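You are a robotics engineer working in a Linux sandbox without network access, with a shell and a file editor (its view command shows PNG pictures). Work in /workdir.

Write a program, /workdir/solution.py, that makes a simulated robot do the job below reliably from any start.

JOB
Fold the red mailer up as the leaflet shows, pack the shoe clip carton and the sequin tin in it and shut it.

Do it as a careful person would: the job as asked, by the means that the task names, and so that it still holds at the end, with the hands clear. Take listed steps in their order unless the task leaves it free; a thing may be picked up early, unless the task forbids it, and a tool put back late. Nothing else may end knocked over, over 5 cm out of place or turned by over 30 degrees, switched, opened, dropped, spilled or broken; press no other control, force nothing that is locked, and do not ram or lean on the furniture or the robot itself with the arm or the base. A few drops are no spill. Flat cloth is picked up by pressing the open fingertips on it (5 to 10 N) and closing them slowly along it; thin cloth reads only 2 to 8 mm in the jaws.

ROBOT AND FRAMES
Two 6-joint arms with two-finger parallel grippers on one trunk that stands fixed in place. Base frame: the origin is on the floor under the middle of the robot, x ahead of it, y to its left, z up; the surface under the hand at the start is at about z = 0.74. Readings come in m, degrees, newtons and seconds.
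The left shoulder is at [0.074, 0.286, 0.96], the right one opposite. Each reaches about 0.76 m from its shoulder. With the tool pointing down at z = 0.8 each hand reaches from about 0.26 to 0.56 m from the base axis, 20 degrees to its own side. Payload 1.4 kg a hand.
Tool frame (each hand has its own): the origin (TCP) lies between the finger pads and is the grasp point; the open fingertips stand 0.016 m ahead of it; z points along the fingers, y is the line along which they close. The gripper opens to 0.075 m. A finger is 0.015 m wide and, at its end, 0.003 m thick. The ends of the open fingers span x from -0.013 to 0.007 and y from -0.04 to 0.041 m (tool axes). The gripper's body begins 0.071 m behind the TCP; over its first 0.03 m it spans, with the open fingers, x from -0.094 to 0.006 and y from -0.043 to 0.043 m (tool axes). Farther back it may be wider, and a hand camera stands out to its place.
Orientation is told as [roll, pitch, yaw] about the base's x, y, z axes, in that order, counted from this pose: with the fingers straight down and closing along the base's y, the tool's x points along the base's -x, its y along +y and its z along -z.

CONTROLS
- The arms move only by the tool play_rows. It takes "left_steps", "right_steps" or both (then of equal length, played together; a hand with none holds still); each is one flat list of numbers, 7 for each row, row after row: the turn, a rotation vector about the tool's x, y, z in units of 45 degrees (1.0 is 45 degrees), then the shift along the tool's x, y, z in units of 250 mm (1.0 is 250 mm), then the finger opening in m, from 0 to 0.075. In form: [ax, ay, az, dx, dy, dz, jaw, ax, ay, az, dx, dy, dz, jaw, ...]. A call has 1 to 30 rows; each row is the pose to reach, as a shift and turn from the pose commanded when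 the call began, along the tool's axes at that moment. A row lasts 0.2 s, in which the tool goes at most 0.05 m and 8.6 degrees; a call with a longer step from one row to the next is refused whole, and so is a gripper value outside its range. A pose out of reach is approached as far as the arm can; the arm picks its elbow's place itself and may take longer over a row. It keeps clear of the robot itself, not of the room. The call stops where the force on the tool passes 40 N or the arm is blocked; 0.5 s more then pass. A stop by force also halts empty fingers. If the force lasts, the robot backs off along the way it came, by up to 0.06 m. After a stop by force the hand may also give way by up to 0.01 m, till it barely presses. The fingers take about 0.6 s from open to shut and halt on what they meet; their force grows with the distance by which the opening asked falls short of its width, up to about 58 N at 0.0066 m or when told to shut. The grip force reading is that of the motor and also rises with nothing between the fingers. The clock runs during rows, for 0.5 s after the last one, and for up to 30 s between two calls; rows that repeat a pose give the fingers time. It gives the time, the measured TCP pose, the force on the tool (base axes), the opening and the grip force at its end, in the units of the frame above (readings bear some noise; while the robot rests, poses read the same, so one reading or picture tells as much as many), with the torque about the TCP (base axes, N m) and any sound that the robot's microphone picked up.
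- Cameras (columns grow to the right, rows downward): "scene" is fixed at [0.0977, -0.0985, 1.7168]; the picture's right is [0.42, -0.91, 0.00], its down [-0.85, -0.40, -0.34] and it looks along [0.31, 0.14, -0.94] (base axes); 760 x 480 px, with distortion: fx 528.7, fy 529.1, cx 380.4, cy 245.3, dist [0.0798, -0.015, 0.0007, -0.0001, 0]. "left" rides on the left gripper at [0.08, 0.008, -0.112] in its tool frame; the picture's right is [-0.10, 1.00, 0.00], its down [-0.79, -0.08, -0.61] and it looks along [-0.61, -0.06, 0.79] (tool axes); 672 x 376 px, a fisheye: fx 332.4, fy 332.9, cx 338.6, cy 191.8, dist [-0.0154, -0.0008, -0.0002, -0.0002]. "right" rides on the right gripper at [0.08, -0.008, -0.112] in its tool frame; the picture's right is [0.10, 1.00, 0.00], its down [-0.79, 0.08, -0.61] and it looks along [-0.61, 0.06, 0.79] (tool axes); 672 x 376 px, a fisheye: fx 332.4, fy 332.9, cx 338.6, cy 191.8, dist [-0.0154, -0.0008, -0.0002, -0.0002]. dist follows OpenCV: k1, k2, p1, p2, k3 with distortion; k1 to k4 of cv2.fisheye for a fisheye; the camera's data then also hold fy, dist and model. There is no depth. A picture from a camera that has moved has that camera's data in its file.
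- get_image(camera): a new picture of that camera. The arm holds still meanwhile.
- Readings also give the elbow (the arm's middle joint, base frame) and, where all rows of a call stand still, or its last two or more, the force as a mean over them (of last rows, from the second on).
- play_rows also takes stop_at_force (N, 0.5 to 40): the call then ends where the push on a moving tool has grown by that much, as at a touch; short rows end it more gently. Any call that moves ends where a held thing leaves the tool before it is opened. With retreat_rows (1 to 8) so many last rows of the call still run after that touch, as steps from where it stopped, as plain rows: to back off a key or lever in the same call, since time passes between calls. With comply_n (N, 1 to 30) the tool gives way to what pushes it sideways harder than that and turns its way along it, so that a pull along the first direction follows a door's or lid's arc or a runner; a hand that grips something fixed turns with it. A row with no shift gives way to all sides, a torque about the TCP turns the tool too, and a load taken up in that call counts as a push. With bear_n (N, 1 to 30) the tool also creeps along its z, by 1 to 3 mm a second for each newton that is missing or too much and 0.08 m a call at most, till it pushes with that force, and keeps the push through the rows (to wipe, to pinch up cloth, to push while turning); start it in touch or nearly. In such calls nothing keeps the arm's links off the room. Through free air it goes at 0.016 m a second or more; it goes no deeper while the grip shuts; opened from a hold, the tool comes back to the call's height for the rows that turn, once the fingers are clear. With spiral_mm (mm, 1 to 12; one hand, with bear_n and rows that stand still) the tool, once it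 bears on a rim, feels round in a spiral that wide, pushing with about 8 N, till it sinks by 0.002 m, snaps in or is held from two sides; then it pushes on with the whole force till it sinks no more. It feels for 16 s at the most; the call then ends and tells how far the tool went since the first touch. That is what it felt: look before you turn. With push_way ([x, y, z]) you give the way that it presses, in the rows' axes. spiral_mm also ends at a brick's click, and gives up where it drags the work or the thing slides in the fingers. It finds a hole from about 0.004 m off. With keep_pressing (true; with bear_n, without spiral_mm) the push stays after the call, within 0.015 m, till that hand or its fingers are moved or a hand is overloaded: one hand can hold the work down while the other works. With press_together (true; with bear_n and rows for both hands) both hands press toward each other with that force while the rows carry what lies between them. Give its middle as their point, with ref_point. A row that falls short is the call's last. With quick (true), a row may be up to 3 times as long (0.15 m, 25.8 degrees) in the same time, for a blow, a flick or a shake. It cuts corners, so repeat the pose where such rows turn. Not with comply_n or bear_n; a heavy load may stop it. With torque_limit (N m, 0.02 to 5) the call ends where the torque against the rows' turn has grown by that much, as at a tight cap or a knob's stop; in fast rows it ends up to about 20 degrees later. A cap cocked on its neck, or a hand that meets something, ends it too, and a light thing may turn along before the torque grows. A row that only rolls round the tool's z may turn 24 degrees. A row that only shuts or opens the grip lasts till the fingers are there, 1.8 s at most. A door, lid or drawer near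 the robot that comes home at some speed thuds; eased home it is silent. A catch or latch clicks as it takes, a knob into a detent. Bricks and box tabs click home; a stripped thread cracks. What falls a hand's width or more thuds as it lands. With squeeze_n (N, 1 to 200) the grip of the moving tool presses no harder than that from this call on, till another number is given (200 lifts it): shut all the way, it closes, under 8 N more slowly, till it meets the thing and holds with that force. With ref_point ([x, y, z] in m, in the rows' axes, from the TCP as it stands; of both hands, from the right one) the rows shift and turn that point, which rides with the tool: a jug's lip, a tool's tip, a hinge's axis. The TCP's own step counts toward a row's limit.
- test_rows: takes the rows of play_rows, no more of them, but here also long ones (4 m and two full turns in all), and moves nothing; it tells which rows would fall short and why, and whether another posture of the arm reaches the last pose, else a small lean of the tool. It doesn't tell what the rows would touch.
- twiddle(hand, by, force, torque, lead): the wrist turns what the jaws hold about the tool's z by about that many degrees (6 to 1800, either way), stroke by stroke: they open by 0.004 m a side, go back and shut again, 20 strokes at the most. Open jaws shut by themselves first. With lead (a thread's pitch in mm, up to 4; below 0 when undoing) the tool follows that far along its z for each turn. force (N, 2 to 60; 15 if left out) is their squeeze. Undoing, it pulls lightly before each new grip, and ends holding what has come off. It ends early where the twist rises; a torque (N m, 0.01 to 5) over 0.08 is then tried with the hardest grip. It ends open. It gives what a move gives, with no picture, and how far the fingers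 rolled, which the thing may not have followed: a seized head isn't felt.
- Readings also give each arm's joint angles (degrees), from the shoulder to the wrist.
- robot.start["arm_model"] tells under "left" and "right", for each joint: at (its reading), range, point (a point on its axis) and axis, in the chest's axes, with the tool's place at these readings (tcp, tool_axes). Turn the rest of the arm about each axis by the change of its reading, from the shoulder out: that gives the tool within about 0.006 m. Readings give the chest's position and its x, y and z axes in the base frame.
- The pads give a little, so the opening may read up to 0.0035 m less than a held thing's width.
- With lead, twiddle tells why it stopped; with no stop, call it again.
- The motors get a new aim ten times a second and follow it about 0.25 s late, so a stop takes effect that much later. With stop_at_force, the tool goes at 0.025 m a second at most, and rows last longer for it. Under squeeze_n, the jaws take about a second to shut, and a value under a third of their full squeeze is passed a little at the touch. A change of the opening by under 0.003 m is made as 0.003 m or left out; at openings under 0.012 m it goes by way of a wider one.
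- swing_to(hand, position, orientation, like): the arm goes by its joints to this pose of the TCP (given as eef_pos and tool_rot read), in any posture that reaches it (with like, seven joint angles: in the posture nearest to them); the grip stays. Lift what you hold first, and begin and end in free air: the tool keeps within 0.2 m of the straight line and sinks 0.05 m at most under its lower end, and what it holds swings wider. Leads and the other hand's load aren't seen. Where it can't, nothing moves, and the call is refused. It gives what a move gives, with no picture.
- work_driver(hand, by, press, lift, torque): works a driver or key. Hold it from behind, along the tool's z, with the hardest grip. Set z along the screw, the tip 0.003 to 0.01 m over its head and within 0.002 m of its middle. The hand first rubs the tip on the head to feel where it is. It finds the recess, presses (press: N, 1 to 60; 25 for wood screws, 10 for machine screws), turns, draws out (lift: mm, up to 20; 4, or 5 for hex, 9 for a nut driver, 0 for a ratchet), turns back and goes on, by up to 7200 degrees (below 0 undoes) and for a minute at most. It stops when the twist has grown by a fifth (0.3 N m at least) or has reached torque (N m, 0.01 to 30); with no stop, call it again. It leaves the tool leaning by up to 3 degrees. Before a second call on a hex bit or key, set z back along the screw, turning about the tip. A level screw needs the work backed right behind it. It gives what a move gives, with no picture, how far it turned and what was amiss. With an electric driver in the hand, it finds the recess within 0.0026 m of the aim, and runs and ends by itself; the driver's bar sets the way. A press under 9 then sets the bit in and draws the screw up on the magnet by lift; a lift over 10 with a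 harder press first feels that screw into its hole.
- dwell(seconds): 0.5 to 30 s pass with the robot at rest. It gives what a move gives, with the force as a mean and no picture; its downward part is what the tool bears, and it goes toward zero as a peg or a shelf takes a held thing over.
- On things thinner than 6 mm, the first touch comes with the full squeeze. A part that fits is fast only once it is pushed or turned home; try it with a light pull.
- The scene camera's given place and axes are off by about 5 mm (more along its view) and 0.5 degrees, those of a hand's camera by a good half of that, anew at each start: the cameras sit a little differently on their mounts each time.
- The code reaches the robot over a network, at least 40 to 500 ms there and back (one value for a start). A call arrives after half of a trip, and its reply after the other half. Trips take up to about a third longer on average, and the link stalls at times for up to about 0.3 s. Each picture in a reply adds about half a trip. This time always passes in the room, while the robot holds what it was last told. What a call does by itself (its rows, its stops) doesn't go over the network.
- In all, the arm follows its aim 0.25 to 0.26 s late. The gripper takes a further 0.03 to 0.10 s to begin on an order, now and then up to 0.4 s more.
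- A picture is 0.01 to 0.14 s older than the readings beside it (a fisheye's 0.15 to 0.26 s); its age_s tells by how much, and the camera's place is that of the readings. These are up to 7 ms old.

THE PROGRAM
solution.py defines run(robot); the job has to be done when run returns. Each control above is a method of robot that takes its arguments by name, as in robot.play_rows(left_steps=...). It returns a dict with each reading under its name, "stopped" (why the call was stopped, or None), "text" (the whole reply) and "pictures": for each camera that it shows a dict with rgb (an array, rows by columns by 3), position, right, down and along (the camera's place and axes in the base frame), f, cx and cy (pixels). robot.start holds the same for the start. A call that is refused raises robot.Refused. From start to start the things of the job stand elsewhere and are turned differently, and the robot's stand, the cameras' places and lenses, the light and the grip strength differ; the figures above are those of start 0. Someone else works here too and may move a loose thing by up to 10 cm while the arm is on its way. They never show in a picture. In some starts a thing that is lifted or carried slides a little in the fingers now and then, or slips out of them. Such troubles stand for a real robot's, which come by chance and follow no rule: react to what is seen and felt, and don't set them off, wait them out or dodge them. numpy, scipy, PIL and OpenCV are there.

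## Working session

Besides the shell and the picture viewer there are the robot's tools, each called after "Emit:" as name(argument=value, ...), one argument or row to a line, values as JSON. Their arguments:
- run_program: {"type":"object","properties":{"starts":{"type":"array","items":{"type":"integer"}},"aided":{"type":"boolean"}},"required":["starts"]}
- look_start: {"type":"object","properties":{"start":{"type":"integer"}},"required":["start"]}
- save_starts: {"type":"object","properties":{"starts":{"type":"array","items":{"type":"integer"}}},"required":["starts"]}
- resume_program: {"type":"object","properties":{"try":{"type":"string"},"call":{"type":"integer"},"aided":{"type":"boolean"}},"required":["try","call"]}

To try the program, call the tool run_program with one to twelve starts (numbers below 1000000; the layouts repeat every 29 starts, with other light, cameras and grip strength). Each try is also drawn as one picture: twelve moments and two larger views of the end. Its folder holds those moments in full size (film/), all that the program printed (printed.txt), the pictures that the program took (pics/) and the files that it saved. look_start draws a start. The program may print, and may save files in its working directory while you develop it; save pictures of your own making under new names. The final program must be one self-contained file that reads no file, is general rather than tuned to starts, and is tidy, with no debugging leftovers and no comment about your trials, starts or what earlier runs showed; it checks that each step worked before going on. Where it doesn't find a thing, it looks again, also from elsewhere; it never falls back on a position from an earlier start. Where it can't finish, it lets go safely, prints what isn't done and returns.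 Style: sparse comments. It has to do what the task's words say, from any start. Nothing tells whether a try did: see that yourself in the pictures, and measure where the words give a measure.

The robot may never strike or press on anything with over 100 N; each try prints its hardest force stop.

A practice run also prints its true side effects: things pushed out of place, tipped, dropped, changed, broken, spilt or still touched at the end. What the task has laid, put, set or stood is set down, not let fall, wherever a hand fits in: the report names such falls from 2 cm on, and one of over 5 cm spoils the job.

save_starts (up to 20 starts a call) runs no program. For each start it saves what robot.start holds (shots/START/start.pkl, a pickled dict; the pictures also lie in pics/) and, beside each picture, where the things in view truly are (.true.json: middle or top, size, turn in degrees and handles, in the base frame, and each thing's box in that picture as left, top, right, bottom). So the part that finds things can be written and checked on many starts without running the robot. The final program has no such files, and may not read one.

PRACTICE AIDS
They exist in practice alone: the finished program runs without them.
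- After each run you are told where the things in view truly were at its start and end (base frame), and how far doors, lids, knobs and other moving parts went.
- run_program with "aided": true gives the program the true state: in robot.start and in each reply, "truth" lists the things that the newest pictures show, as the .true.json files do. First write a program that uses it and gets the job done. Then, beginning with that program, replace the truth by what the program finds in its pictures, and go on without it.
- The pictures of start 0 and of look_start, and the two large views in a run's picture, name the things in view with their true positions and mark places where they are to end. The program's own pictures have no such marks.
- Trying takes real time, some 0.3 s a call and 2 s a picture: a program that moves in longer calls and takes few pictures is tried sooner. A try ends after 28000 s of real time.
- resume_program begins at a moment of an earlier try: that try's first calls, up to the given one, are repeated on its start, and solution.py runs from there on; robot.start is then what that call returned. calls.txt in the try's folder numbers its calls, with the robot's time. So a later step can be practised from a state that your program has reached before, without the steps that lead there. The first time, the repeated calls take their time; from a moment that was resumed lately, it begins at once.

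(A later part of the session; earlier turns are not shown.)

Emit:
run_program(
  starts=[3,4,5,6,8,9,12,26],
  aided=true,
)

```text
start 3: the program ran to its end; ended at 1409 s after 773 calls; force stops 1, the hardest at 40 N; side effects: none; picture: runs/093_start3/film.png
truly, at the start (base frame, m): red mailer middle [0.429, 0.121, 0.741], turned -109.0 degrees; shoe clip carton middle [0.463, -0.22, 0.748], turned 52.0 degrees; red mailer inside top [0.432, 0.119, 0.743], turned -109.0 degrees; sequin tin middle [0.465, 0.395, 0.748], turned -94.0 degrees; red mailer left front ear middle [0.389, 0.248, 0.741], turned to -0.0 degrees (shut 90.0, open 0.0); red mailer front wall middle [0.352, 0.147, 0.741], turned to 0.0 degrees (shut 90.0, open 0.0); red mailer left outer wall middle [0.467, 0.232, 0.741], turned to -0.0 degrees (shut 90.0, open 0.0); red mailer left wall top middle [0.478, 0.263, 0.741], turned to -0.0 degrees (shut 90.0, open 0.0); red mailer left inner wall middle [0.489, 0.293, 0.741], turned to -0.0 degrees (shut 90.0, open 0.0); red mailer right front ear middle [0.318, 0.045, 0.741], turned to -0.0 degrees (shut 90.0, open 0.0); red mailer left back ear middle [0.539, 0.196, 0.741], turned to 0.0 degrees (shut 90.0, open 0.0); laundry tub middle [0.67, -0.542, 0.785], turned 0.0 degrees; blue t-shirt middle [0.68, -0.545, 0.776], its own corners (two of the hem, then the upper outer ends) [[0.675, -0.466, 0.745], [0.683, -0.538, 0.745], [0.581, -0.594, 0.745], [0.756, -0.49, 0.745]], the middle of its top edge [0.657, -0.629, 0.749], 20% lying open; red mailer back wall middle [0.505, 0.094, 0.741], turned to -0.0 degrees (shut 90.0, open 0.0); red mailer right outer wall middle [0.39, 0.009, 0.741], turned to -0.0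 degrees (shut 90.0, open 0.0); red mailer right wall top middle [0.379, -0.022, 0.741], turned to -0.0 degrees (shut 90.0, open 0.0)
truly, at the end (base frame, m): red mailer left wall top middle [0.371, 0.082, 0.801], turned to 83.0 degrees (shut 90.0, open 0.0); red mailer right wall top middle [0.443, -0.072, 0.8], turned to 92.2 degrees (shut 90.0, open 0.0); red mailer left outer wall middle [0.369, 0.085, 0.771], turned to 89.6 degrees (shut 90.0, open 0.0); red mailer left inner wall middle [0.372, 0.079, 0.773], turned to 96.2 degrees (shut 90.0, open 0.0); red mailer right outer wall middle [0.445, -0.075, 0.771], turned to 89.5 degrees (shut 90.0, open 0.0); red mailer right inner wall middle [0.442, -0.069, 0.772], turned to 87.1 degrees (shut 90.0, open 0.0); red mailer right lid wing middle [0.44, -0.062, 0.777], turned to 96.5 degrees (shut 90.0, open 0.0); red mailer front wall middle [0.36, -0.017, 0.771], turned to 89.3 degrees (shut 90.0, open 0.0); red mailer tuck flap middle [0.363, -0.016, 0.77], turned to 88.3 degrees (shut 90.0, open 0.0); red mailer back wall middle [0.453, 0.027, 0.771], turned to 91.2 degrees (shut 90.0, open 0.0); red mailer lid middle [0.407, 0.005, 0.798], turned to 91.3 degrees (shut 90.0, open 0.0); laundry tub middle [0.67, -0.542, 0.785], turned 0.0 degrees; blue t-shirt middle [0.68, -0.545, 0.776], its own corners (two of the hem, then the upper outer ends) [[0.675, -0.466, 0.745], [0.683, -0.538, 0.745], [0.581, -0.594, 0.745], [0.756, -0.49, 0.745]], the middle of its top edge [0.657, -0.629, 0.749], 20% lying open
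truly, parts that move: red mailer left front ear turns from 90 (shut) to 0 (open) degrees: -0 at the start, -19.4 to 156.1 on the way, 89.4 at the end; red mailer front wall turns from 90 (shut) to 0 (open) degrees: 0 at the start, 0 to 144.5 on the way, 89.3 at the end; red mailer left outer wall turns from 90 (shut) to 0 (open) degrees: -0 at the start, -0.3 to 94.1 on the way, 89.6 at the end; red mailer left wall top turns from 90 (shut) to 0 (open) degrees: -0 at the start, -0 to 91.6 on the way, 83 at the end; red mailer left inner wall turns from 90 (shut) to 0 (open) degrees: -0 at the start, -0 to 113.2 on the way, 96.2 at the end; red mailer right front ear turns from 90 (shut) to 0 (open) degrees: -0 at the start, -23.2 to 153.3 on the way, 89.4 at the end; red mailer left back ear turns from 90 (shut) to 0 (open) degrees: 0 at the start, -17.6 to 145.2 on the way, 89.4 at the end; red mailer back wall turns from 90 (shut) to 0 (open) degrees: -0 at the start, -0.1 to 141.1 on the way, 91.2 at the end
773 [89 91 91 88 89 89 90 83 96 96 89 89 90 92 87 96]

start 4: the program ran to its end; ended at 1432 s after 713 calls; force stops 1, the hardest at 40 N; side effects: none; picture: runs/093_start4/film.png
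truly, at the start (base frame, m): red mailer middle [0.475, -0.055, 0.741], turned -51.0 degrees; shoe clip carton middle [0.548, -0.405, 0.748], turned -132.0 degrees; red mailer inside top [0.479, -0.052, 0.743], turned -51.0 degrees; sequin tin middle [0.507, 0.264, 0.748], turned -60.0 degrees; red mailer left inner wall middle [0.36, 0.087, 0.741], turned to -0.0 degrees (shut 90.0, open 0.0); red mailer left wall top middle [0.38, 0.063, 0.741], turned to -0.0 degrees (shut 90.0, open 0.0); red mailer front wall middle [0.413, -0.105, 0.741], turned to 0.0 degrees (shut 90.0, open 0.0); red mailer left outer wall middle [0.401, 0.037, 0.741], turned to -0.0 degrees (shut 90.0, open 0.0); red mailer left front ear middle [0.346, -0.021, 0.741], turned to -0.0 degrees (shut 90.0, open 0.0); red mailer right front ear middle [0.481, -0.188, 0.741], turned to -0.0 degrees (shut 90.0, open 0.0); red mailer left back ear middle [0.47, 0.079, 0.741], turned to 0.0 degrees (shut 90.0, open 0.0); red mailer right outer wall middle [0.55, -0.146, 0.741], turned to -0.0 degrees (shut 90.0, open 0.0); red mailer left lid wing middle [0.538, 0.123, 0.741], turned to 0.0 degrees (shut 90.0, open 0.0); red mailer right wall top middle [0.57, -0.172, 0.741], turned to -0.0 degrees (shut 90.0, open 0.0); red mailer back wall middle [0.539, -0.003, 0.741], turned to -0.0 degrees (shut 90.0, open 0.0); red mailer right inner wall middle [0.591, -0.197, 0.741], turned to -0.0 degrees (shut 90.0, open 0.0)
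truly, at the end (base frame, m): red mailer middle [0.41, -0.002, 0.741], turned -66.0 degrees; red mailer left wall top middle [0.375, 0.076, 0.8], turned to 91.8 degrees (shut 90.0, open 0.0); red mailer right wall top middle [0.446, -0.079, 0.8], turned to 92.0 degrees (shut 90.0, open 0.0); red mailer left outer wall middle [0.374, 0.079, 0.771], turned to 89.5 degrees (shut 90.0, open 0.0); red mailer left inner wall middle [0.377, 0.073, 0.772], turned to 87.5 degrees (shut 90.0, open 0.0); red mailer right outer wall middle [0.447, -0.082, 0.771], turned to 89.5 degrees (shut 90.0, open 0.0); red mailer left lid wing middle [0.381, 0.066, 0.777], turned to 98.9 degrees (shut 90.0, open 0.0); red mailer right inner wall middle [0.444, -0.076, 0.772], turned to 87.3 degrees (shut 90.0, open 0.0); red mailer right lid wing middle [0.442, -0.068, 0.777], turned to 98.2 degrees (shut 90.0, open 0.0); red mailer front wall middle [0.363, -0.023, 0.771], turned to 89.2 degrees (shut 90.0, open 0.0); red mailer tuck flap middle [0.366, -0.022, 0.77], turned to 88.1 degrees (shut 90.0, open 0.0); red mailer back wall middle [0.457, 0.02, 0.771], turned to 91.2 degrees (shut 90.0, open 0.0); red mailer lid middle [0.411, -0.001, 0.798], turned to 91.5 degrees (shut 90.0, open 0.0)
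truly, parts that move: red mailer left inner wall turns from 90 (shut) to 0 (open) degrees: -0 at the start, -0 to 111.9 on the way, 87.5 at the end; red mailer left wall top turns from 90 (shut) to 0 (open) degrees: -0 at the start, -0.6 to 93.7 on the way, 91.8 at the end; red mailer front wall turns from 90 (shut) to 0 (open) degrees: 0 at the start, 0 to 144.5 on the way, 89.2 at the end; red mailer left outer wall turns from 90 (shut) to 0 (open) degrees: -0 at the start, -0.2 to 92.7 on the way, 89.5 at the end; red mailer left front ear turns from 90 (shut) to 0 (open) degrees: -0 at the start, -19.5 to 154.5 on the way, 89.4 at the end; red mailer right front ear turns from 90 (shut) to 0 (open) degrees: -0 at the start, -22.7 to 153.5 on the way, 89.4 at the end; red mailer left back ear turns from 90 (shut) to 0 (open) degrees: 0 at the start, -18.9 to 141 on the way, 89.4 at the end; red mailer right outer wall turns from 90 (shut) to 0 (open) degrees: -0 at the start, -0.2 to 90.4 on the way, 89.5 at the end
713 [89 91 92 88 89 89 90 92 88 99 89 89 90 92 87 98]

start 5: the program ran to its end; ended at 1483 s after 754 calls; force stops 0; side effects: none; picture: runs/093_start5/film.png
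truly, at the start (base frame, m): red mailer middle [0.474, -0.001, 0.741], turned -111.0 degrees; shoe clip carton middle [0.481, -0.412, 0.748], turned 129.0 degrees; red mailer inside top [0.478, -0.002, 0.743], turned -111.0 degrees; sequin tin middle [0.493, 0.251, 0.748], turned -76.0 degrees; red mailer right inner wall middle [0.41, -0.172, 0.741], turned to -0.0 degrees (shut 90.0, open 0.0); red mailer right wall top middle [0.421, -0.142, 0.741], turned to -0.0 degrees (shut 90.0, open 0.0); red mailer right outer wall middle [0.433, -0.111, 0.741], turned to -0.0 degrees (shut 90.0, open 0.0); red mailer right front ear middle [0.362, -0.073, 0.741], turned to -0.0 degrees (shut 90.0, open 0.0); red mailer right back ear middle [0.511, -0.13, 0.741], turned to 0.0 degrees (shut 90.0, open 0.0); red mailer front wall middle [0.399, 0.027, 0.741], turned to 0.0 degrees (shut 90.0, open 0.0); red mailer right lid wing middle [0.59, -0.15, 0.741], turned to 0.0 degrees (shut 90.0, open 0.0); red mailer back wall middle [0.55, -0.03, 0.741], turned to -0.0 degrees (shut 90.0, open 0.0); red mailer lid middle [0.625, -0.058, 0.741], turned to -0.0 degrees (shut 90.0, open 0.0); napkin middle [0.691, 0.511, 0.756], its own corners [[0.827, 0.509, 0.741], [0.727, 0.469, 0.742], [0.601, 0.572, 0.741], [0.707, 0.633, 0.741]], 31% lying open; red mailer left front ear middle [0.438, 0.128, 0.741], turned to -0.0 degrees (shut 90.0, open 0.0); red mailer left outer wall middle [0.516, 0.109, 0.741], turned to -0.0 degrees (shut 90.0, open 0.0)
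truly, at the end (base frame, m): red mailer left wall top middle [0.38, 0.078, 0.801], turned to 87.7 degrees (shut 90.0, open 0.0); red mailer right wall top middle [0.451, -0.077, 0.801], turned to 89.1 degrees (shut 90.0, open 0.0); red mailer left outer wall middle [0.379, 0.081, 0.771], turned to 89.5 degrees (shut 90.0, open 0.0); red mailer right outer wall middle [0.452, -0.08, 0.771], turned to 89.5 degrees (shut 90.0, open 0.0); red mailer left inner wall middle [0.382, 0.074, 0.772], turned to 91.5 degrees (shut 90.0, open 0.0); red mailer right inner wall middle [0.449, -0.074, 0.772], turned to 90.2 degrees (shut 90.0, open 0.0); red mailer left lid wing middle [0.386, 0.068, 0.777], turned to 97.8 degrees (shut 90.0, open 0.0); red mailer front wall middle [0.368, -0.021, 0.771], turned to 89.2 degrees (shut 90.0, open 0.0); red mailer tuck flap middle [0.371, -0.02, 0.77], turned to 88.0 degrees (shut 90.0, open 0.0); red mailer lid middle [0.416, 0.001, 0.798], turned to 91.5 degrees (shut 90.0, open 0.0); red mailer back wall middle [0.462, 0.022, 0.771], turned to 91.2 degrees (shut 90.0, open 0.0); napkin middle [0.691, 0.511, 0.756], its own corners [[0.827, 0.509, 0.741], [0.727, 0.469, 0.742], [0.601, 0.572, 0.741], [0.707, 0.633, 0.741]], 31% lying open
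truly, parts that move: red mailer right inner wall turns from 90 (shut) to 0 (open) degrees: -0 at the start, -0.1 to 108.8 on the way, 90.2 at the end; red mailer right wall top turns from 90 (shut) to 0 (open) degrees: -0 at the start, -0.8 to 98.3 on the way, 89.1 at the end; red mailer right outer wall turns from 90 (shut) to 0 (open) degrees: -0 at the start, -0.2 to 90.4 on the way, 89.5 at the end; red mailer right front ear turns from 90 (shut) to 0 (open) degrees: -0 at the start, -23.7 to 158.7 on the way, 89.4 at the end; red mailer right back ear turns from 90 (shut) to 0 (open) degrees: 0 at the start, -1.1 to 142.3 on the way, 89.4 at the end; red mailer front wall turns from 90 (shut) to 0 (open) degrees: 0 at the start, 0 to 144.6 on the way, 89.2 at the end; red mailer right lid wing turns from 90 (shut) to 0 (open) degrees: 0 at the start, 0 to 172 on the way, 98.7 at the end; red mailer back wall turns from 90 (shut) to 0 (open) degrees: -0 at the start, -0.1 to 141.1 on the way, 91.2 at the end
754 [89 91 92 88 89 89 90 88 92 98 89 89 90 89 90 99]

start 6: the program ran to its end; ended at 255 s after 129 calls; force stops 0; side effects: none; picture: runs/093_start6/film.png
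truly, at the start (base frame, m): red mailer middle [0.481, -0.085, 0.741], turned -90.0 degrees; shoe clip carton middle [0.569, -0.346, 0.748], turned 46.0 degrees; red mailer inside top [0.485, -0.084, 0.743], turned -90.0 degrees; sequin tin middle [0.539, 0.191, 0.748], turned -94.0 degrees; red mailer right inner wall middle [0.482, -0.267, 0.741], turned to -0.0 degrees (shut 90.0, open 0.0); red mailer right front ear middle [0.402, -0.193, 0.741], turned to -0.0 degrees (shut 90.0, open 0.0); red mailer right wall top middle [0.482, -0.235, 0.741], turned to -0.0 degrees (shut 90.0, open 0.0)
truly, at the end (base frame, m): red mailer middle [0.481, -0.085, 0.741], turned -90.0 degrees; shoe clip carton middle [0.569, -0.346, 0.748], turned 46.0 degrees; red mailer inside top [0.485, -0.084, 0.743], turned -90.0 degrees; sequin tin middle [0.539, 0.191, 0.748], turned -94.0 degrees; red mailer right inner wall middle [0.482, -0.267, 0.741], turned to -0.0 degrees (shut 90.0, open 0.0); red mailer right front ear middle [0.402, -0.193, 0.741], turned to -0.0 degrees (shut 90.0, open 0.0); red mailer right wall top middle [0.482, -0.235, 0.741], turned to -0.0 degrees (shut 90.0, open 0.0); red mailer right outer wall middle [0.482, -0.203, 0.741], turned to -0.0 degrees (shut 90.0, open 0.0); red mailer right back ear middle [0.561, -0.191, 0.741], turned to 0.0 degrees (shut 90.0, open 0.0); red mailer left inner wall middle [0.479, 0.098, 0.741], turned to -0.0 degrees (shut 90.0, open 0.0); red mailer front wall middle [0.4, -0.085, 0.741], turned to 0.0 degrees (shut 90.0, open 0.0); red mailer left wall top middle [0.48, 0.066, 0.741], turned to -0.0 degrees (shut 90.0, open 0.0); red mailer left front ear middle [0.4, 0.022, 0.741], turned to -0.0 degrees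 (shut 90.0, open 0.0); red mailer left outer wall middle [0.48, 0.033, 0.741], turned to -0.0 degrees (shut 90.0, open 0.0); red mailer right lid wing middle [0.642, -0.182, 0.741], turned to 0.0 degrees (shut 90.0, open 0.0)
truly, parts that move: red mailer right inner wall turns from 90 (shut) to 0 (open) degrees: -0 at the start, -0 to -0 on the way, -0 at the end; red mailer right front ear turns from 90 (shut) to 0 (open) degrees: -0 at the start, -0 to -0 on the way, -0 at the end; red mailer right wall top turns from 90 (shut) to 0 (open) degrees: -0 at the start, -0 to -0 on the way, -0 at the end; red mailer right outer wall turns from 90 (shut) to 0 (open) degrees: -0 at the start, -0 to -0 on the way, -0 at the end; red mailer front wall turns from 90 (shut) to 0 (open) degrees: 0 at the start, 0 to 0 on the way, 0 at the end; red mailer left inner wall turns from 90 (shut) to 0 (open) degrees: -0 at the start, -0 to -0 on the way, -0 at the end; red mailer left wall top turns from 90 (shut) to 0 (open) degrees: -0 at the start, -0 to -0 on the way, -0 at the end; red mailer left front ear turns from 90 (shut) to 0 (open) degrees: -0 at the start, -0 to -0 on the way, -0 at the end
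FAILED laying the blank out the carton cannot be set aside
129 [0 0 0 0 0 0 0 0 0 0 0 0 0 0 0 0]

start 8: the program ran to its end; ended at 1521 s after 771 calls; force stops 0; side effects: none; picture: runs/093_start8/film.png
truly, at the start (base frame, m): red mailer middle [0.344, -0.078, 0.741], turned -105.0 degrees; shoe clip carton middle [0.424, -0.365, 0.748], turned 110.0 degrees; red mailer inside top [0.348, -0.079, 0.743], turned -105.0 degrees; sequin tin middle [0.445, 0.215, 0.748], turned -113.0 degrees; red mailer left front ear middle [0.295, 0.046, 0.741], turned to -0.0 degrees (shut 90.0, open 0.0); red mailer left outer wall middle [0.374, 0.036, 0.741], turned to -0.0 degrees (shut 90.0, open 0.0); red mailer left wall top middle [0.383, 0.067, 0.741], turned to -0.0 degrees (shut 90.0, open 0.0); red mailer front wall middle [0.266, -0.058, 0.741], turned to 0.0 degrees (shut 90.0, open 0.0); red mailer left inner wall middle [0.391, 0.098, 0.741], turned to -0.0 degrees (shut 90.0, open 0.0); red mailer left back ear middle [0.448, 0.005, 0.741], turned to 0.0 degrees (shut 90.0, open 0.0); red mailer back wall middle [0.422, -0.099, 0.741], turned to -0.0 degrees (shut 90.0, open 0.0); red mailer right front ear middle [0.24, -0.162, 0.741], turned to -0.0 degrees (shut 90.0, open 0.0); red mailer right outer wall middle [0.314, -0.192, 0.741], turned to -0.0 degrees (shut 90.0, open 0.0); red mailer left lid wing middle [0.525, -0.024, 0.741], turned to 0.0 degrees (shut 90.0, open 0.0); red mailer right inner wall middle [0.297, -0.255, 0.741], turned to -0.0 degrees (shut 90.0, open 0.0); red mailer right wall top middle [0.305, -0.224, 0.741], turned to -0.0 degrees (shut 90.0, open 0.0)
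truly, at the end (base frame, m): red mailer left wall top middle [0.381, 0.078, 0.8], turned to 90.9 degrees (shut 90.0, open 0.0); red mailer right wall top middle [0.45, -0.078, 0.8], turned to 90.9 degrees (shut 90.0, open 0.0); red mailer left outer wall middle [0.379, 0.081, 0.771], turned to 89.5 degrees (shut 90.0, open 0.0); red mailer left inner wall middle [0.382, 0.074, 0.772], turned to 88.4 degrees (shut 90.0, open 0.0); red mailer left lid wing middle [0.387, 0.068, 0.777], turned to 98.2 degrees (shut 90.0, open 0.0); red mailer right outer wall middle [0.452, -0.081, 0.771], turned to 89.5 degrees (shut 90.0, open 0.0); red mailer right inner wall middle [0.449, -0.074, 0.772], turned to 88.4 degrees (shut 90.0, open 0.0); red mailer right lid wing middle [0.447, -0.066, 0.777], turned to 99.5 degrees (shut 90.0, open 0.0); red mailer front wall middle [0.368, -0.021, 0.771], turned to 89.2 degrees (shut 90.0, open 0.0); red mailer tuck flap middle [0.371, -0.02, 0.77], turned to 88.1 degrees (shut 90.0, open 0.0); red mailer back wall middle [0.462, 0.021, 0.771], turned to 91.2 degrees (shut 90.0, open 0.0); red mailer lid middle [0.416, 0.0, 0.798], turned to 91.5 degrees (shut 90.0, open 0.0); napkin middle [0.641, 0.511, 0.756], its own corners [[0.777, 0.509, 0.741], [0.677, 0.469, 0.742], [0.551, 0.572, 0.741], [0.657, 0.633, 0.741]], 31% lying open
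truly, parts that move: red mailer left front ear turns from 90 (shut) to 0 (open) degrees: -0 at the start, -19.8 to 156.6 on the way, 89.4 at the end; red mailer left outer wall turns from 90 (shut) to 0 (open) degrees: -0 at the start, -0.4 to 92.5 on the way, 89.5 at the end; red mailer left wall top turns from 90 (shut) to 0 (open) degrees: -0 at the start, -2.7 to 94.6 on the way, 90.9 at the end; red mailer front wall turns from 90 (shut) to 0 (open) degrees: 0 at the start, 0 to 144.6 on the way, 89.2 at the end; red mailer left inner wall turns from 90 (shut) to 0 (open) degrees: -0 at the start, -0 to 110.3 on the way, 88.4 at the end; red mailer left back ear turns from 90 (shut) to 0 (open) degrees: 0 at the start, -19.1 to 142.2 on the way, 89.4 at the end; red mailer back wall turns from 90 (shut) to 0 (open) degrees: -0 at the start, -0.1 to 141.3 on the way, 91.2 at the end; red mailer right front ear turns from 90 (shut) to 0 (open) degrees: -0 at the start, -24.6 to 154.5 on the way, 89.4 at the end
771 [89 91 92 88 89 89 90 91 88 98 89 89 90 91 88 100]

start 9: the program ran to its end; ended at 901 s after 424 calls; force stops 0; side effects: none; picture: runs/093_start9/film.png
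truly, at the start (base frame, m): red mailer middle [0.381, 0.036, 0.741], turned -85.0 degrees; shoe clip carton middle [0.395, -0.337, 0.748], turned -159.0 degrees; red mailer inside top [0.385, 0.037, 0.743], turned -85.0 degrees; sequin tin middle [0.462, 0.338, 0.748], turned -87.0 degrees; red mailer right front ear middle [0.311, -0.078, 0.741], turned to -0.0 degrees (shut 90.0, open 0.0); red mailer right outer wall middle [0.391, -0.081, 0.741], turned to -0.0 degrees (shut 90.0, open 0.0); red mailer right wall top middle [0.394, -0.114, 0.741], turned to -0.0 degrees (shut 90.0, open 0.0); red mailer front wall middle [0.301, 0.029, 0.741], turned to 0.0 degrees (shut 90.0, open 0.0); red mailer right inner wall middle [0.397, -0.146, 0.741], turned to -0.0 degrees (shut 90.0, open 0.0); red mailer right back ear middle [0.47, -0.064, 0.741], turned to 0.0 degrees (shut 90.0, open 0.0); red mailer left front ear middle [0.293, 0.137, 0.741], turned to -0.0 degrees (shut 90.0, open 0.0); red mailer left outer wall middle [0.371, 0.154, 0.741], turned to -0.0 degrees (shut 90.0, open 0.0); red mailer left wall top middle [0.368, 0.187, 0.741], turned to -0.0 degrees (shut 90.0, open 0.0); red mailer left inner wall middle [0.365, 0.219, 0.741], turned to -0.0 degrees (shut 90.0, open 0.0); red mailer back wall middle [0.462, 0.043, 0.741], turned to -0.0 degrees (shut 90.0, open 0.0); red mailer left back ear middle [0.451, 0.15, 0.741], turned to 0.0 degrees (shut 90.0, open 0.0)
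truly, at the end (base frame, m): red mailer middle [0.349, 0.355, 0.805], turned -126.0 degrees; shoe clip carton middle [0.404, -0.379, 0.748], turned -140.0 degrees; red mailer inside top [0.351, 0.354, 0.802], turned -126.0 degrees; sequin tin middle [0.405, 0.391, 0.748], turned -57.0 degrees; red mailer right front ear middle [0.314, 0.27, 0.84], turned to 87.3 degrees (shut 90.0, open 0.0); red mailer front wall middle [0.355, 0.343, 0.868], turned to 77.3 degrees (shut 90.0, open 0.0); red mailer right outer wall middle [0.281, 0.259, 0.794], turned to 1.1 degrees (shut 90.0, open 0.0); red mailer right wall top middle [0.262, 0.232, 0.791], turned to 1.1 degrees (shut 90.0, open 0.0); red mailer right inner wall middle [0.245, 0.205, 0.788], turned to 1.1 degrees (shut 90.0, open 0.0); red mailer right back ear middle [0.333, 0.261, 0.769], turned to 80.7 degrees (shut 90.0, open 0.0); red mailer left front ear middle [0.414, 0.409, 0.856], turned to 86.9 degrees (shut 90.0, open 0.0); red mailer right lid wing middle [0.394, 0.208, 0.744], turned to 0.9 degrees (shut 90.0, open 0.0); red mailer back wall middle [0.387, 0.334, 0.755], turned to 73.1 degrees (shut 90.0, open 0.0); red mailer left inner wall middle [0.458, 0.397, 0.833], turned to 69.6 degrees (shut 90.0, open 0.0); red mailer lid middle [0.451, 0.288, 0.754], turned to 0.3 degrees (shut 90.0, open 0.0); red mailer left outer wall middle [0.428, 0.428, 0.822], turned to 52.2 degrees (shut 90.0, open 0.0)
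truly, parts that move: red mailer right front ear turns from 90 (shut) to 0 (open) degrees: -0 at the start, -21.5 to 155.6 on the way, 87.3 at the end; red mailer right outer wall turns from 90 (shut) to 0 (open) degrees: -0 at the start, -0 to 2.8 on the way, 1.1 at the end; red mailer right wall top turns from 90 (shut) to 0 (open) degrees: -0 at the start, -0 to 1.1 on the way, 1.1 at the end; red mailer front wall turns from 90 (shut) to 0 (open) degrees: 0 at the start, 0 to 144.3 on the way, 77.3 at the end; red mailer right inner wall turns from 90 (shut) to 0 (open) degrees: -0 at the start, -0 to 1.1 on the way, 1.1 at the end; red mailer right back ear turns from 90 (shut) to 0 (open) degrees: 0 at the start, -1.1 to 143.9 on the way, 80.7 at the end; red mailer left front ear turns from 90 (shut) to 0 (open) degrees: -0 at the start, -19.2 to 155.8 on the way, 86.9 at the end; red mailer left outer wall turns from 90 (shut) to 0 (open) degrees: -0 at the start, -0.3 to 93.4 on the way, 52.2 at the end
FAILED folding the side walls the mailer cannot be made out
424 [77 73 0 -1 87 84 52 31 70 -2 87 81 1 1 1 1]

start 12: the program ran to its end; ended at 1426 s after 749 calls; force stops 0; side effects: none; picture: runs/093_start12/film.png
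truly, at the start (base frame, m): red mailer middle [0.479, -0.153, 0.741], turned -113.0 degrees; shoe clip carton middle [0.482, -0.505, 0.748], turned -138.0 degrees; red mailer inside top [0.483, -0.155, 0.743], turned -113.0 degrees; sequin tin middle [0.446, 0.175, 0.748], turned -97.0 degrees; red mailer right inner wall middle [0.408, -0.322, 0.741], turned to -0.0 degrees (shut 90.0, open 0.0); red mailer right wall top middle [0.421, -0.292, 0.741], turned to -0.0 degrees (shut 90.0, open 0.0); red mailer right front ear middle [0.364, -0.221, 0.741], turned to -0.0 degrees (shut 90.0, open 0.0); red mailer right outer wall middle [0.433, -0.262, 0.741], turned to -0.0 degrees (shut 90.0, open 0.0); napkin middle [0.691, 0.461, 0.756], its own corners [[0.827, 0.459, 0.741], [0.727, 0.419, 0.742], [0.601, 0.522, 0.741], [0.707, 0.583, 0.741]], 31% lying open
truly, at the end (base frame, m): red mailer right wall top middle [0.441, -0.086, 0.801], turned to 88.7 degrees (shut 90.0, open 0.0); red mailer left wall top middle [0.371, 0.069, 0.801], turned to 87.8 degrees (shut 90.0, open 0.0); red mailer right outer wall middle [0.443, -0.089, 0.771], turned to 89.5 degrees (shut 90.0, open 0.0); red mailer left outer wall middle [0.369, 0.072, 0.771], turned to 89.5 degrees (shut 90.0, open 0.0); red mailer right inner wall middle [0.44, -0.082, 0.772], turned to 90.6 degrees (shut 90.0, open 0.0); red mailer left inner wall middle [0.372, 0.066, 0.772], turned to 91.5 degrees (shut 90.0, open 0.0); red mailer front wall middle [0.359, -0.03, 0.771], turned to 89.3 degrees (shut 90.0, open 0.0); red mailer tuck flap middle [0.362, -0.028, 0.77], turned to 88.1 degrees (shut 90.0, open 0.0); red mailer lid middle [0.406, -0.008, 0.798], turned to 91.5 degrees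 (shut 90.0, open 0.0); red mailer back wall middle [0.452, 0.013, 0.771], turned to 91.2 degrees (shut 90.0, open 0.0); napkin middle [0.691, 0.461, 0.756], its own corners [[0.827, 0.459, 0.741], [0.727, 0.419, 0.742], [0.601, 0.522, 0.741], [0.707, 0.583, 0.741]], 31% lying open
truly, parts that move: red mailer right inner wall turns from 90 (shut) to 0 (open) degrees: -0 at the start, -0 to 106.9 on the way, 90.6 at the end; red mailer right wall top turns from 90 (shut) to 0 (open) degrees: -0 at the start, -0 to 98.2 on the way, 88.7 at the end; red mailer right front ear turns from 90 (shut) to 0 (open) degrees: -0 at the start, -23.9 to 161.6 on the way, 89.4 at the end; red mailer right outer wall turns from 90 (shut) to 0 (open) degrees: -0 at the start, -0.2 to 90.4 on the way, 89.5 at the end; red mailer front wall turns from 90 (shut) to 0 (open) degrees: 0 at the start, 0 to 144.8 on the way, 89.3 at the end; red mailer right back ear turns from 90 (shut) to 0 (open) degrees: 0 at the start, -1.1 to 144.1 on the way, 89.4 at the end; red mailer back wall turns from 90 (shut) to 0 (open) degrees: -0 at the start, -0.1 to 141.1 on the way, 91.2 at the end; red mailer left front ear turns from 90 (shut) to 0 (open) degrees: -0 at the start, -20.3 to 158.3 on the way, 89.4 at the end
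749 [89 91 92 88 89 89 90 88 92 96 89 89 90 89 91 96]

start 26: the program ran to its end; ended at 1726 s after 817 calls; force stops 0; side effects: none; picture: runs/093_start26/film.png
truly, at the start (base frame, m): red mailer middle [0.452, -0.048, 0.741], turned -59.0 degrees; shoe clip carton middle [0.51, -0.447, 0.748], turned -150.0 degrees; red mailer inside top [0.455, -0.046, 0.743], turned -59.0 degrees; sequin tin middle [0.477, 0.259, 0.748], turned -126.0 degrees; red mailer left inner wall middle [0.358, 0.109, 0.741], turned to -0.0 degrees (shut 90.0, open 0.0); red mailer left wall top middle [0.375, 0.081, 0.741], turned to -0.0 degrees (shut 90.0, open 0.0); red mailer left outer wall middle [0.391, 0.053, 0.741], turned to -0.0 degrees (shut 90.0, open 0.0); red mailer right front ear middle [0.438, -0.182, 0.741], turned to -0.0 degrees (shut 90.0, open 0.0); red mailer left front ear middle [0.328, 0.003, 0.741], turned to -0.0 degrees (shut 90.0, open 0.0); red mailer front wall middle [0.382, -0.09, 0.741], turned to 0.0 degrees (shut 90.0, open 0.0); red mailer left back ear middle [0.465, 0.085, 0.741], turned to 0.0 degrees (shut 90.0, open 0.0); red mailer right outer wall middle [0.512, -0.15, 0.741], turned to -0.0 degrees (shut 90.0, open 0.0); red mailer right wall top middle [0.529, -0.178, 0.741], turned to -0.0 degrees (shut 90.0, open 0.0); red mailer right inner wall middle [0.545, -0.206, 0.741], turned to -0.0 degrees (shut 90.0, open 0.0); red mailer left lid wing middle [0.539, 0.118, 0.741], turned to 0.0 degrees (shut 90.0, open 0.0); red mailer back wall middle [0.521, -0.007, 0.741], turned to -0.0 degrees (shut 90.0, open 0.0)
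truly, at the end (base frame, m): red mailer middle [0.415, 0.001, 0.741], turned -64.0 degrees; red mailer left wall top middle [0.378, 0.077, 0.801], turned to 82.2 degrees (shut 90.0, open 0.0); red mailer left outer wall middle [0.376, 0.08, 0.771], turned to 89.6 degrees (shut 90.0, open 0.0); red mailer right wall top middle [0.452, -0.076, 0.8], turned to 93.0 degrees (shut 90.0, open 0.0); red mailer left inner wall middle [0.379, 0.074, 0.773], turned to 97.0 degrees (shut 90.0, open 0.0); red mailer right outer wall middle [0.454, -0.079, 0.771], turned to 89.5 degrees (shut 90.0, open 0.0); red mailer right inner wall middle [0.45, -0.072, 0.771], turned to 86.3 degrees (shut 90.0, open 0.0); red mailer right lid wing middle [0.448, -0.065, 0.777], turned to 98.6 degrees (shut 90.0, open 0.0); red mailer front wall middle [0.368, -0.022, 0.771], turned to 89.2 degrees (shut 90.0, open 0.0); red mailer tuck flap middle [0.371, -0.021, 0.77], turned to 88.0 degrees (shut 90.0, open 0.0); red mailer back wall middle [0.461, 0.023, 0.771], turned to 91.2 degrees (shut 90.0, open 0.0); red mailer lid middle [0.415, 0.001, 0.798], turned to 91.5 degrees (shut 90.0, open 0.0); napkin middle [0.691, 0.511, 0.756], its own corners [[0.827, 0.509, 0.741], [0.727, 0.469, 0.742], [0.601, 0.572, 0.741], [0.707, 0.633, 0.741]], 31% lying open
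truly, parts that move: red mailer left inner wall turns from 90 (shut) to 0 (open) degrees: -0 at the start, -0 to 111.4 on the way, 97 at the end; red mailer left wall top turns from 90 (shut) to 0 (open) degrees: -0 at the start, -3 to 91.8 on the way, 82.2 at the end; red mailer left outer wall turns from 90 (shut) to 0 (open) degrees: -0 at the start, -0.3 to 92.9 on the way, 89.6 at the end; red mailer right front ear turns from 90 (shut) to 0 (open) degrees: -0 at the start, -23.8 to 154.8 on the way, 89.4 at the end; red mailer left front ear turns from 90 (shut) to 0 (open) degrees: -0 at the start, -20.4 to 153.1 on the way, 89.4 at the end; red mailer front wall turns from 90 (shut) to 0 (open) degrees: 0 at the start, 0 to 144.8 on the way, 89.2 at the end; red mailer left back ear turns from 90 (shut) to 0 (open) degrees: 0 at the start, -19.2 to 140.8 on the way, 89.5 at the end; red mailer right outer wall turns from 90 (shut) to 0 (open) degrees: -0 at the start, -0.3 to 90.4 on the way, 89.5 at the end
817 [89 91 92 88 89 90 90 82 97 98 89 89 90 93 86 99]
```

```bash
cd /workdir; for d in runs/093_start*; do echo "--- $d"; grep -E "DEMAND|Backing|WRONG|NOFIT|FAILED|stopped" $d/log.txt | cut -c1-200; done
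```

```text
--- runs/093_start12
#34 set_down r[89 309 25]e[0 -1 1] w21.0 |  stopped in row 13 (right hand): the held thing left the tool; the commanded pose is now the measured one
#34 DEMAND set_down: a move was cut short  0.0, 0.0], [0.0, 1.0, 0.0], [0.0, 0.0, 1.0]]
stopped in row 13 (right hand): the held thing left the tool; the commanded pose is now the measured one
Backing off: a move was cut short.
#402 lock_side see0.92 t1  off[-4.8  5.2  0.2] lt+13 rbe-10 WRONG |  
--- runs/093_start26
#396 inspect see0.91 t2  off[ 0.6  1.9 -0.2] lbe+10 lt+35 li+35 WRONG |  
#508 pinch_side r[-16 82 23]e[1 1 -1] w15.2 | rt70 ri108 box[427 47 -1 0] stopped in row 6 (right hand): the held thing left the tool; the commanded pose is now the measured one
#509 pinch_side r[-16 83 21]e[1 0 1] | rt73 stopped in row 2 (right hand): the held thing left the tool; the commanded pose is now the measured one
#510 pinch_side r[-15 82 24]e[-2 1 -3] w8.5 | ri106 stopped in row 1 (right hand): the held thing left the tool; the commanded pose is now the measured one
#517 park r[-21 311 136]e[0 1 1] | lid1 lt86 li94 box[431 47 -1 2] stopped in row 20 (right hand): the held thing left the tool; the commanded pose is now the measured one
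#517 DEMAND park: a move was cut short  0.0, 0.0], [0.0, 1.0, 0.0], [0.0, 0.0, 1.0]]
stopped in row 20 (right hand): the held thing left the tool; the commanded pose is now the measured one
Backing off: a move was cut short.
#542 DEMAND click_side: a move was cut short n about the tool's z of: [170.0, -70.0]
Backing off: a move was cut short.
--- runs/093_start3
#369 lock_side see0.91 t1  off[ 0.  -6.2  0.2] lo-10 lt+40 li+39 rbe-12 WRONG |  
#375 inspect see0.86 t2  off[ 0.4 -5.7  0.2] lbe+8 lt+31 li+27 WRONG |  
#400 lock_side see0.95 t1  off[ 0.1 -6.   0.4] lt+10 rbe-12 WRONG |  
#455 hold l[16 25 13]e[-2 3 -4] |  box[433 57 -2 3] the left forearm leant on something, up to 14 N  stopped in row 7 (left hand): the arm was blocked (forearm on something outside);
#455 DEMAND hold: a move was cut short .0, 1.0]]
stopped in row 7 (left hand): the arm was blocked (forearm on something outside); the commanded pose is now the measured one
Backing off: a move was cut short.
#465 hold l[13 28 8]e[-3 1 -4] | lt85 li94 the left forearm leant on something, up to 14 N  stopped in row 7 (left hand): the force on the tool passed its limit at 40 N (the
#465 DEMAND hold: a move was cut short n row 7 (left hand): the force on the tool passed its limit at 40 N (the readings are from after the stop); the commanded pose is now the measured one
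Backing off: a move was cut short.
--- runs/093_start4
#107 prise l[-83 38 6]e[0 2 -4] w60.0 |  box[405 -7 21 0] stopped in row 4 (left hand): the force on the tool passed its limit at 40 N (the readings are from after the stop); the commanded
#107 DEMAND prise: a move was cut short n row 4 (left hand): the force on the tool passed its limit at 40 N (the readings are from after the stop); the commanded pose is now the measured one
Backing off: a move was cut short.
#377 pinch_side l[-19 79 20]e[1 1 1] | li110 stopped in row 5 (left hand): the held thing left the tool; the commanded pose is now the measured one
#378 pinch_side l[-17 80 23]e[-1 1 -2] w10.2 |  stopped in row 1 (left hand): the held thing left the tool; the commanded pose is now the measured one
--- runs/093_start5
#399 lock_side see0.91 t1  off[-1.2 -1.7 -0. ] lt+9 rbe-11 WRONG |  
#489 pinch_side r[-17 85 22]e[-1 0 -1] w15.0 | rt70 ri109 box[434 48 -2 0] stopped in row 5 (right hand): the held thing left the tool; the commanded pose is now the measured one
#490 pinch_side r[-18 85 19]e[1 0 1] | rt72 stopped in row 2 (right hand): the held thing left the tool; the commanded pose is now the measured one
--- runs/093_start6
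Backing off: the carton is nowhere to be seen.
Backing off: the carton is nowhere to be seen.
Backing off: the carton is nowhere to be seen.
Backing off: the carton is nowhere to be seen.
Backing off: the carton is nowhere to be seen.
FAILED the carton cannot be set aside
--- runs/093_start8
#466 pinch_side r[-25 83 20]e[0 1 -1] | rt43 ri126 stopped in row 1 (right hand): the held thing left the tool; the commanded pose is now the measured one
#467 pinch_side r[-21 84 20]e[0 1 -1] | rt53 ri124 box[439 43 1 0] stopped in row 8 (right hand): the held thing left the tool; the commanded pose is now the measured one
#477 lock_side see0.85 t1  off[-2.7  0.3 -0.3] lt-8 li+18 rbe+5 rt+41 ri+34 WRONG |  
#484 inspect see0.88 t2  off[-2.   0.4 -0.3] lt-7 li+18 rbe+4 rt+48 ri+35 WRONG |  
#509 lock_side see0.85 t1  off[-3.1  0.9 -0.2] lt-8 li+18 rbe+4 rt+45 ri+35 WRONG |  
#515 inspect see0.90 t2  off[-1.9  0.5 -0.3] lt-7 li+18 rt+45 ri+34 WRONG |  
--- runs/093_start9
#380 lock_side see0.74 t3  off[ 3.6 -6.8 -0.3] lo-37 lt+11 li+11 rbe-9 WRONG |  
#386 inspect see0.79 t5  off[ 4.3 -6.8 -0.5] lbe+6 lt+35 li+33 WRONG |  
#401 pinch_side l[-29 79 18]e[0 1 -1] | ba91 lfe90 lt58 li117 stopped in row 1 (left hand): the held thing left the tool; the commanded pose is now the measured one
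#408 DEMAND pinch_side: a move was cut short llow a turn about the tool's z of: [0.0, -70.0]
Backing off: a move was cut short.
#419 inspect see0.00 t5 NOFIT off[  88.3 -355.8   40.5] ba+15 lbe+6 lt+45 li+28 WRONG |  
#424 inspect see0.00 t6 NOFIT off[  88.3 -355.8   40.5] ba+15 lbe+6 lt+45 li+28 WRONG |  
#424 DEMAND inspect: the mailer cannot be made out 
FAILED the mailer cannot be made out
```

```bash
cd /workdir; cut -c1-170 runs/093_start6/log.txt | head -70
```

```text
== #0 t0 laying the blank out
#3 survey l[-60 240 200]e[0 -1 0] r[-60 240 200]e[0 -2 -1] |  box[481 -85 0 0] 
#19 calibrated [([ 0.3,  0.2, -0. ,  3.4,  1.7, -0.8]), ([-0.2, -0.1,  0.3,  2.8, -1.9,  0.5])]  off[-2.8 10.1  0.7]  |  
#22 find spot l carton 0.03 [334 142 275] err[-235 488 49]
#23 find spot r carton 0.00 [342 -410 225] err[-227 -64 -1]
#24 find spot s carton 0.06 [334 -48 12] err[-235 298 -34]
#27 find spot l carton 0.00 [992 296 345] err[423 642 -61]
#28 find spot r carton 0.03 [548 -362 338] err[-21 -16 -68]
#29 find spot s carton 0.06 [330 -46 10] err[-239 300 -36]
#32 find spot l carton 0.02 [330 490 225] err[-239 836 -1]
#33 find spot r carton 0.05 [304 72 90] err[-265 418 44]
#34 find spot s carton 0.06 [328 -50 15] err[-241 296 -31]
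#37 find spot l carton 0.06 [308 62 105] err[-261 408 59]
#38 find spot r carton 0.00 [324 -316 120] err[-245 30 74]
#39 find spot s carton 0.06 [326 -38 0] err[-243 308 -46]
Backing off: the carton is nowhere to be seen.
#44 find spot l carton 0.03 [334 124 275] err[-235 470 49]
#45 find spot r carton 0.00 [342 -410 225] err[-227 -64 -1]
#46 find spot s carton 0.06 [330 -46 10] err[-239 300 -36]
#49 find spot l carton 0.00 [994 222 300] err[425 568 74]
#50 find spot r carton 0.02 [552 -362 338] err[-17 -16 -68]
#51 find spot s carton 0.06 [334 -46 12] err[-235 300 -34]
#54 find spot l carton 0.02 [342 -100 205] err[-227 246 -21]
#55 find spot r carton 0.04 [304 72 90] err[-265 418 44]
#56 find spot s carton 0.06 [326 -38 0] err[-243 308 -46]
#59 find spot l carton 0.07 [308 64 105] err[-261 410 59]
#60 find spot r carton 0.01 [294 76 90] err[-275 422 44]
#61 find spot s carton 0.06 [334 -46 12] err[-235 300 -34]
Backing off: the carton is nowhere to be seen.
#66 find spot l carton 0.03 [334 122 275] err[-235 468 49]
#67 find spot r carton 0.00 [340 -410 225] err[-229 -64 -1]
#68 find spot s carton 0.06 [326 -38 0] err[-243 308 -46]
#71 find spot l carton 0.00 [978 224 258] err[409 570 32]
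#72 find spot r carton 0.01 [550 -364 335] err[-19 -18 -71]
#73 find spot s carton 0.06 [334 -46 12] err[-235 300 -34]
#76 find spot l carton 0.03 [336 -92 215] err[-233 254 -11]
#77 find spot r carton 0.03 [304 70 90] err[-265 416 44]
#78 find spot s carton 0.07 [330 -46 10] err[-239 300 -36]
#81 find spot l carton 0.06 [308 66 105] err[-261 412 59]
#82 find spot r carton 0.00 [326 -314 120] err[-243 32 74]
#83 find spot s carton 0.06 [328 -50 15] err[-241 296 -31]
Backing off: the carton is nowhere to be seen.
#88 find spot l carton 0.03 [334 128 275] err[-235 474 49]
#89 find spot r carton 0.00 [344 -410 225] err[-225 -64 -1]
#90 find spot s carton 0.06 [334 -46 12] err[-235 300 -34]
#93 find spot l carton 0.00 [994 148 258] err[425 494 32]
#94 find spot r carton 0.02 [552 -364 335] err[-17 -18 -71]
#95 find spot s carton 0.07 [334 -46 12] err[-235 300 -34]
#98 find spot l carton 0.03 [334 -92 218] err[-235 254 -8]
#99 find spot r carton 0.04 [304 72 95] err[-265 418 49]
#100 find spot s carton 0.06 [330 -46 10] err[-239 300 -36]
#103 find spot l carton 0.06 [308 66 105] err[-261 412 59]
#104 find spot r carton 0.02 [294 78 90] err[-275 424 44]
#105 find spot s carton 0.07 [292 302 90] err[-277 648 44]
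Backing off: the carton is nowhere to be seen.
#110 find spot l carton 0.03 [338 120 278] err[-231 466 52]
#111 find spot r carton 0.00 [342 -410 225] err[-227 -64 -1]
#112 find spot s carton 0.07 [328 -40 0] err[-241 306 -46]
#115 find spot l carton 0.00 [848 122 150] err[279 468 -76]
#116 find spot r carton 0.01 [550 -364 335] err[-19 -18 -71]
#117 find spot s carton 0.06 [334 -46 12] err[-235 300 -34]
#120 find spot l carton 0.02 [320 482 90] err[-249 828 44]
#121 find spot r carton 0.04 [304 72 90] err[-265 418 44]
#122 find spot s carton 0.06 [328 -50 15] err[-241 296 -31]
#125 find spot l carton 0.05 [308 64 105] err[-261 410 59]
#126 find spot r carton 0.00 [332 -324 270] err[-237 22 44]
#127 find spot s carton 0.06 [326 -40 0] err[-243 306 -46]
Backing off: the carton is nowhere to be seen.
FAILED the carton cannot be set aside
== #129 t255 end [481 -85 0] [0 0 0 0 0 0 0 0 0 0 0 0 0 0 0 0]
```

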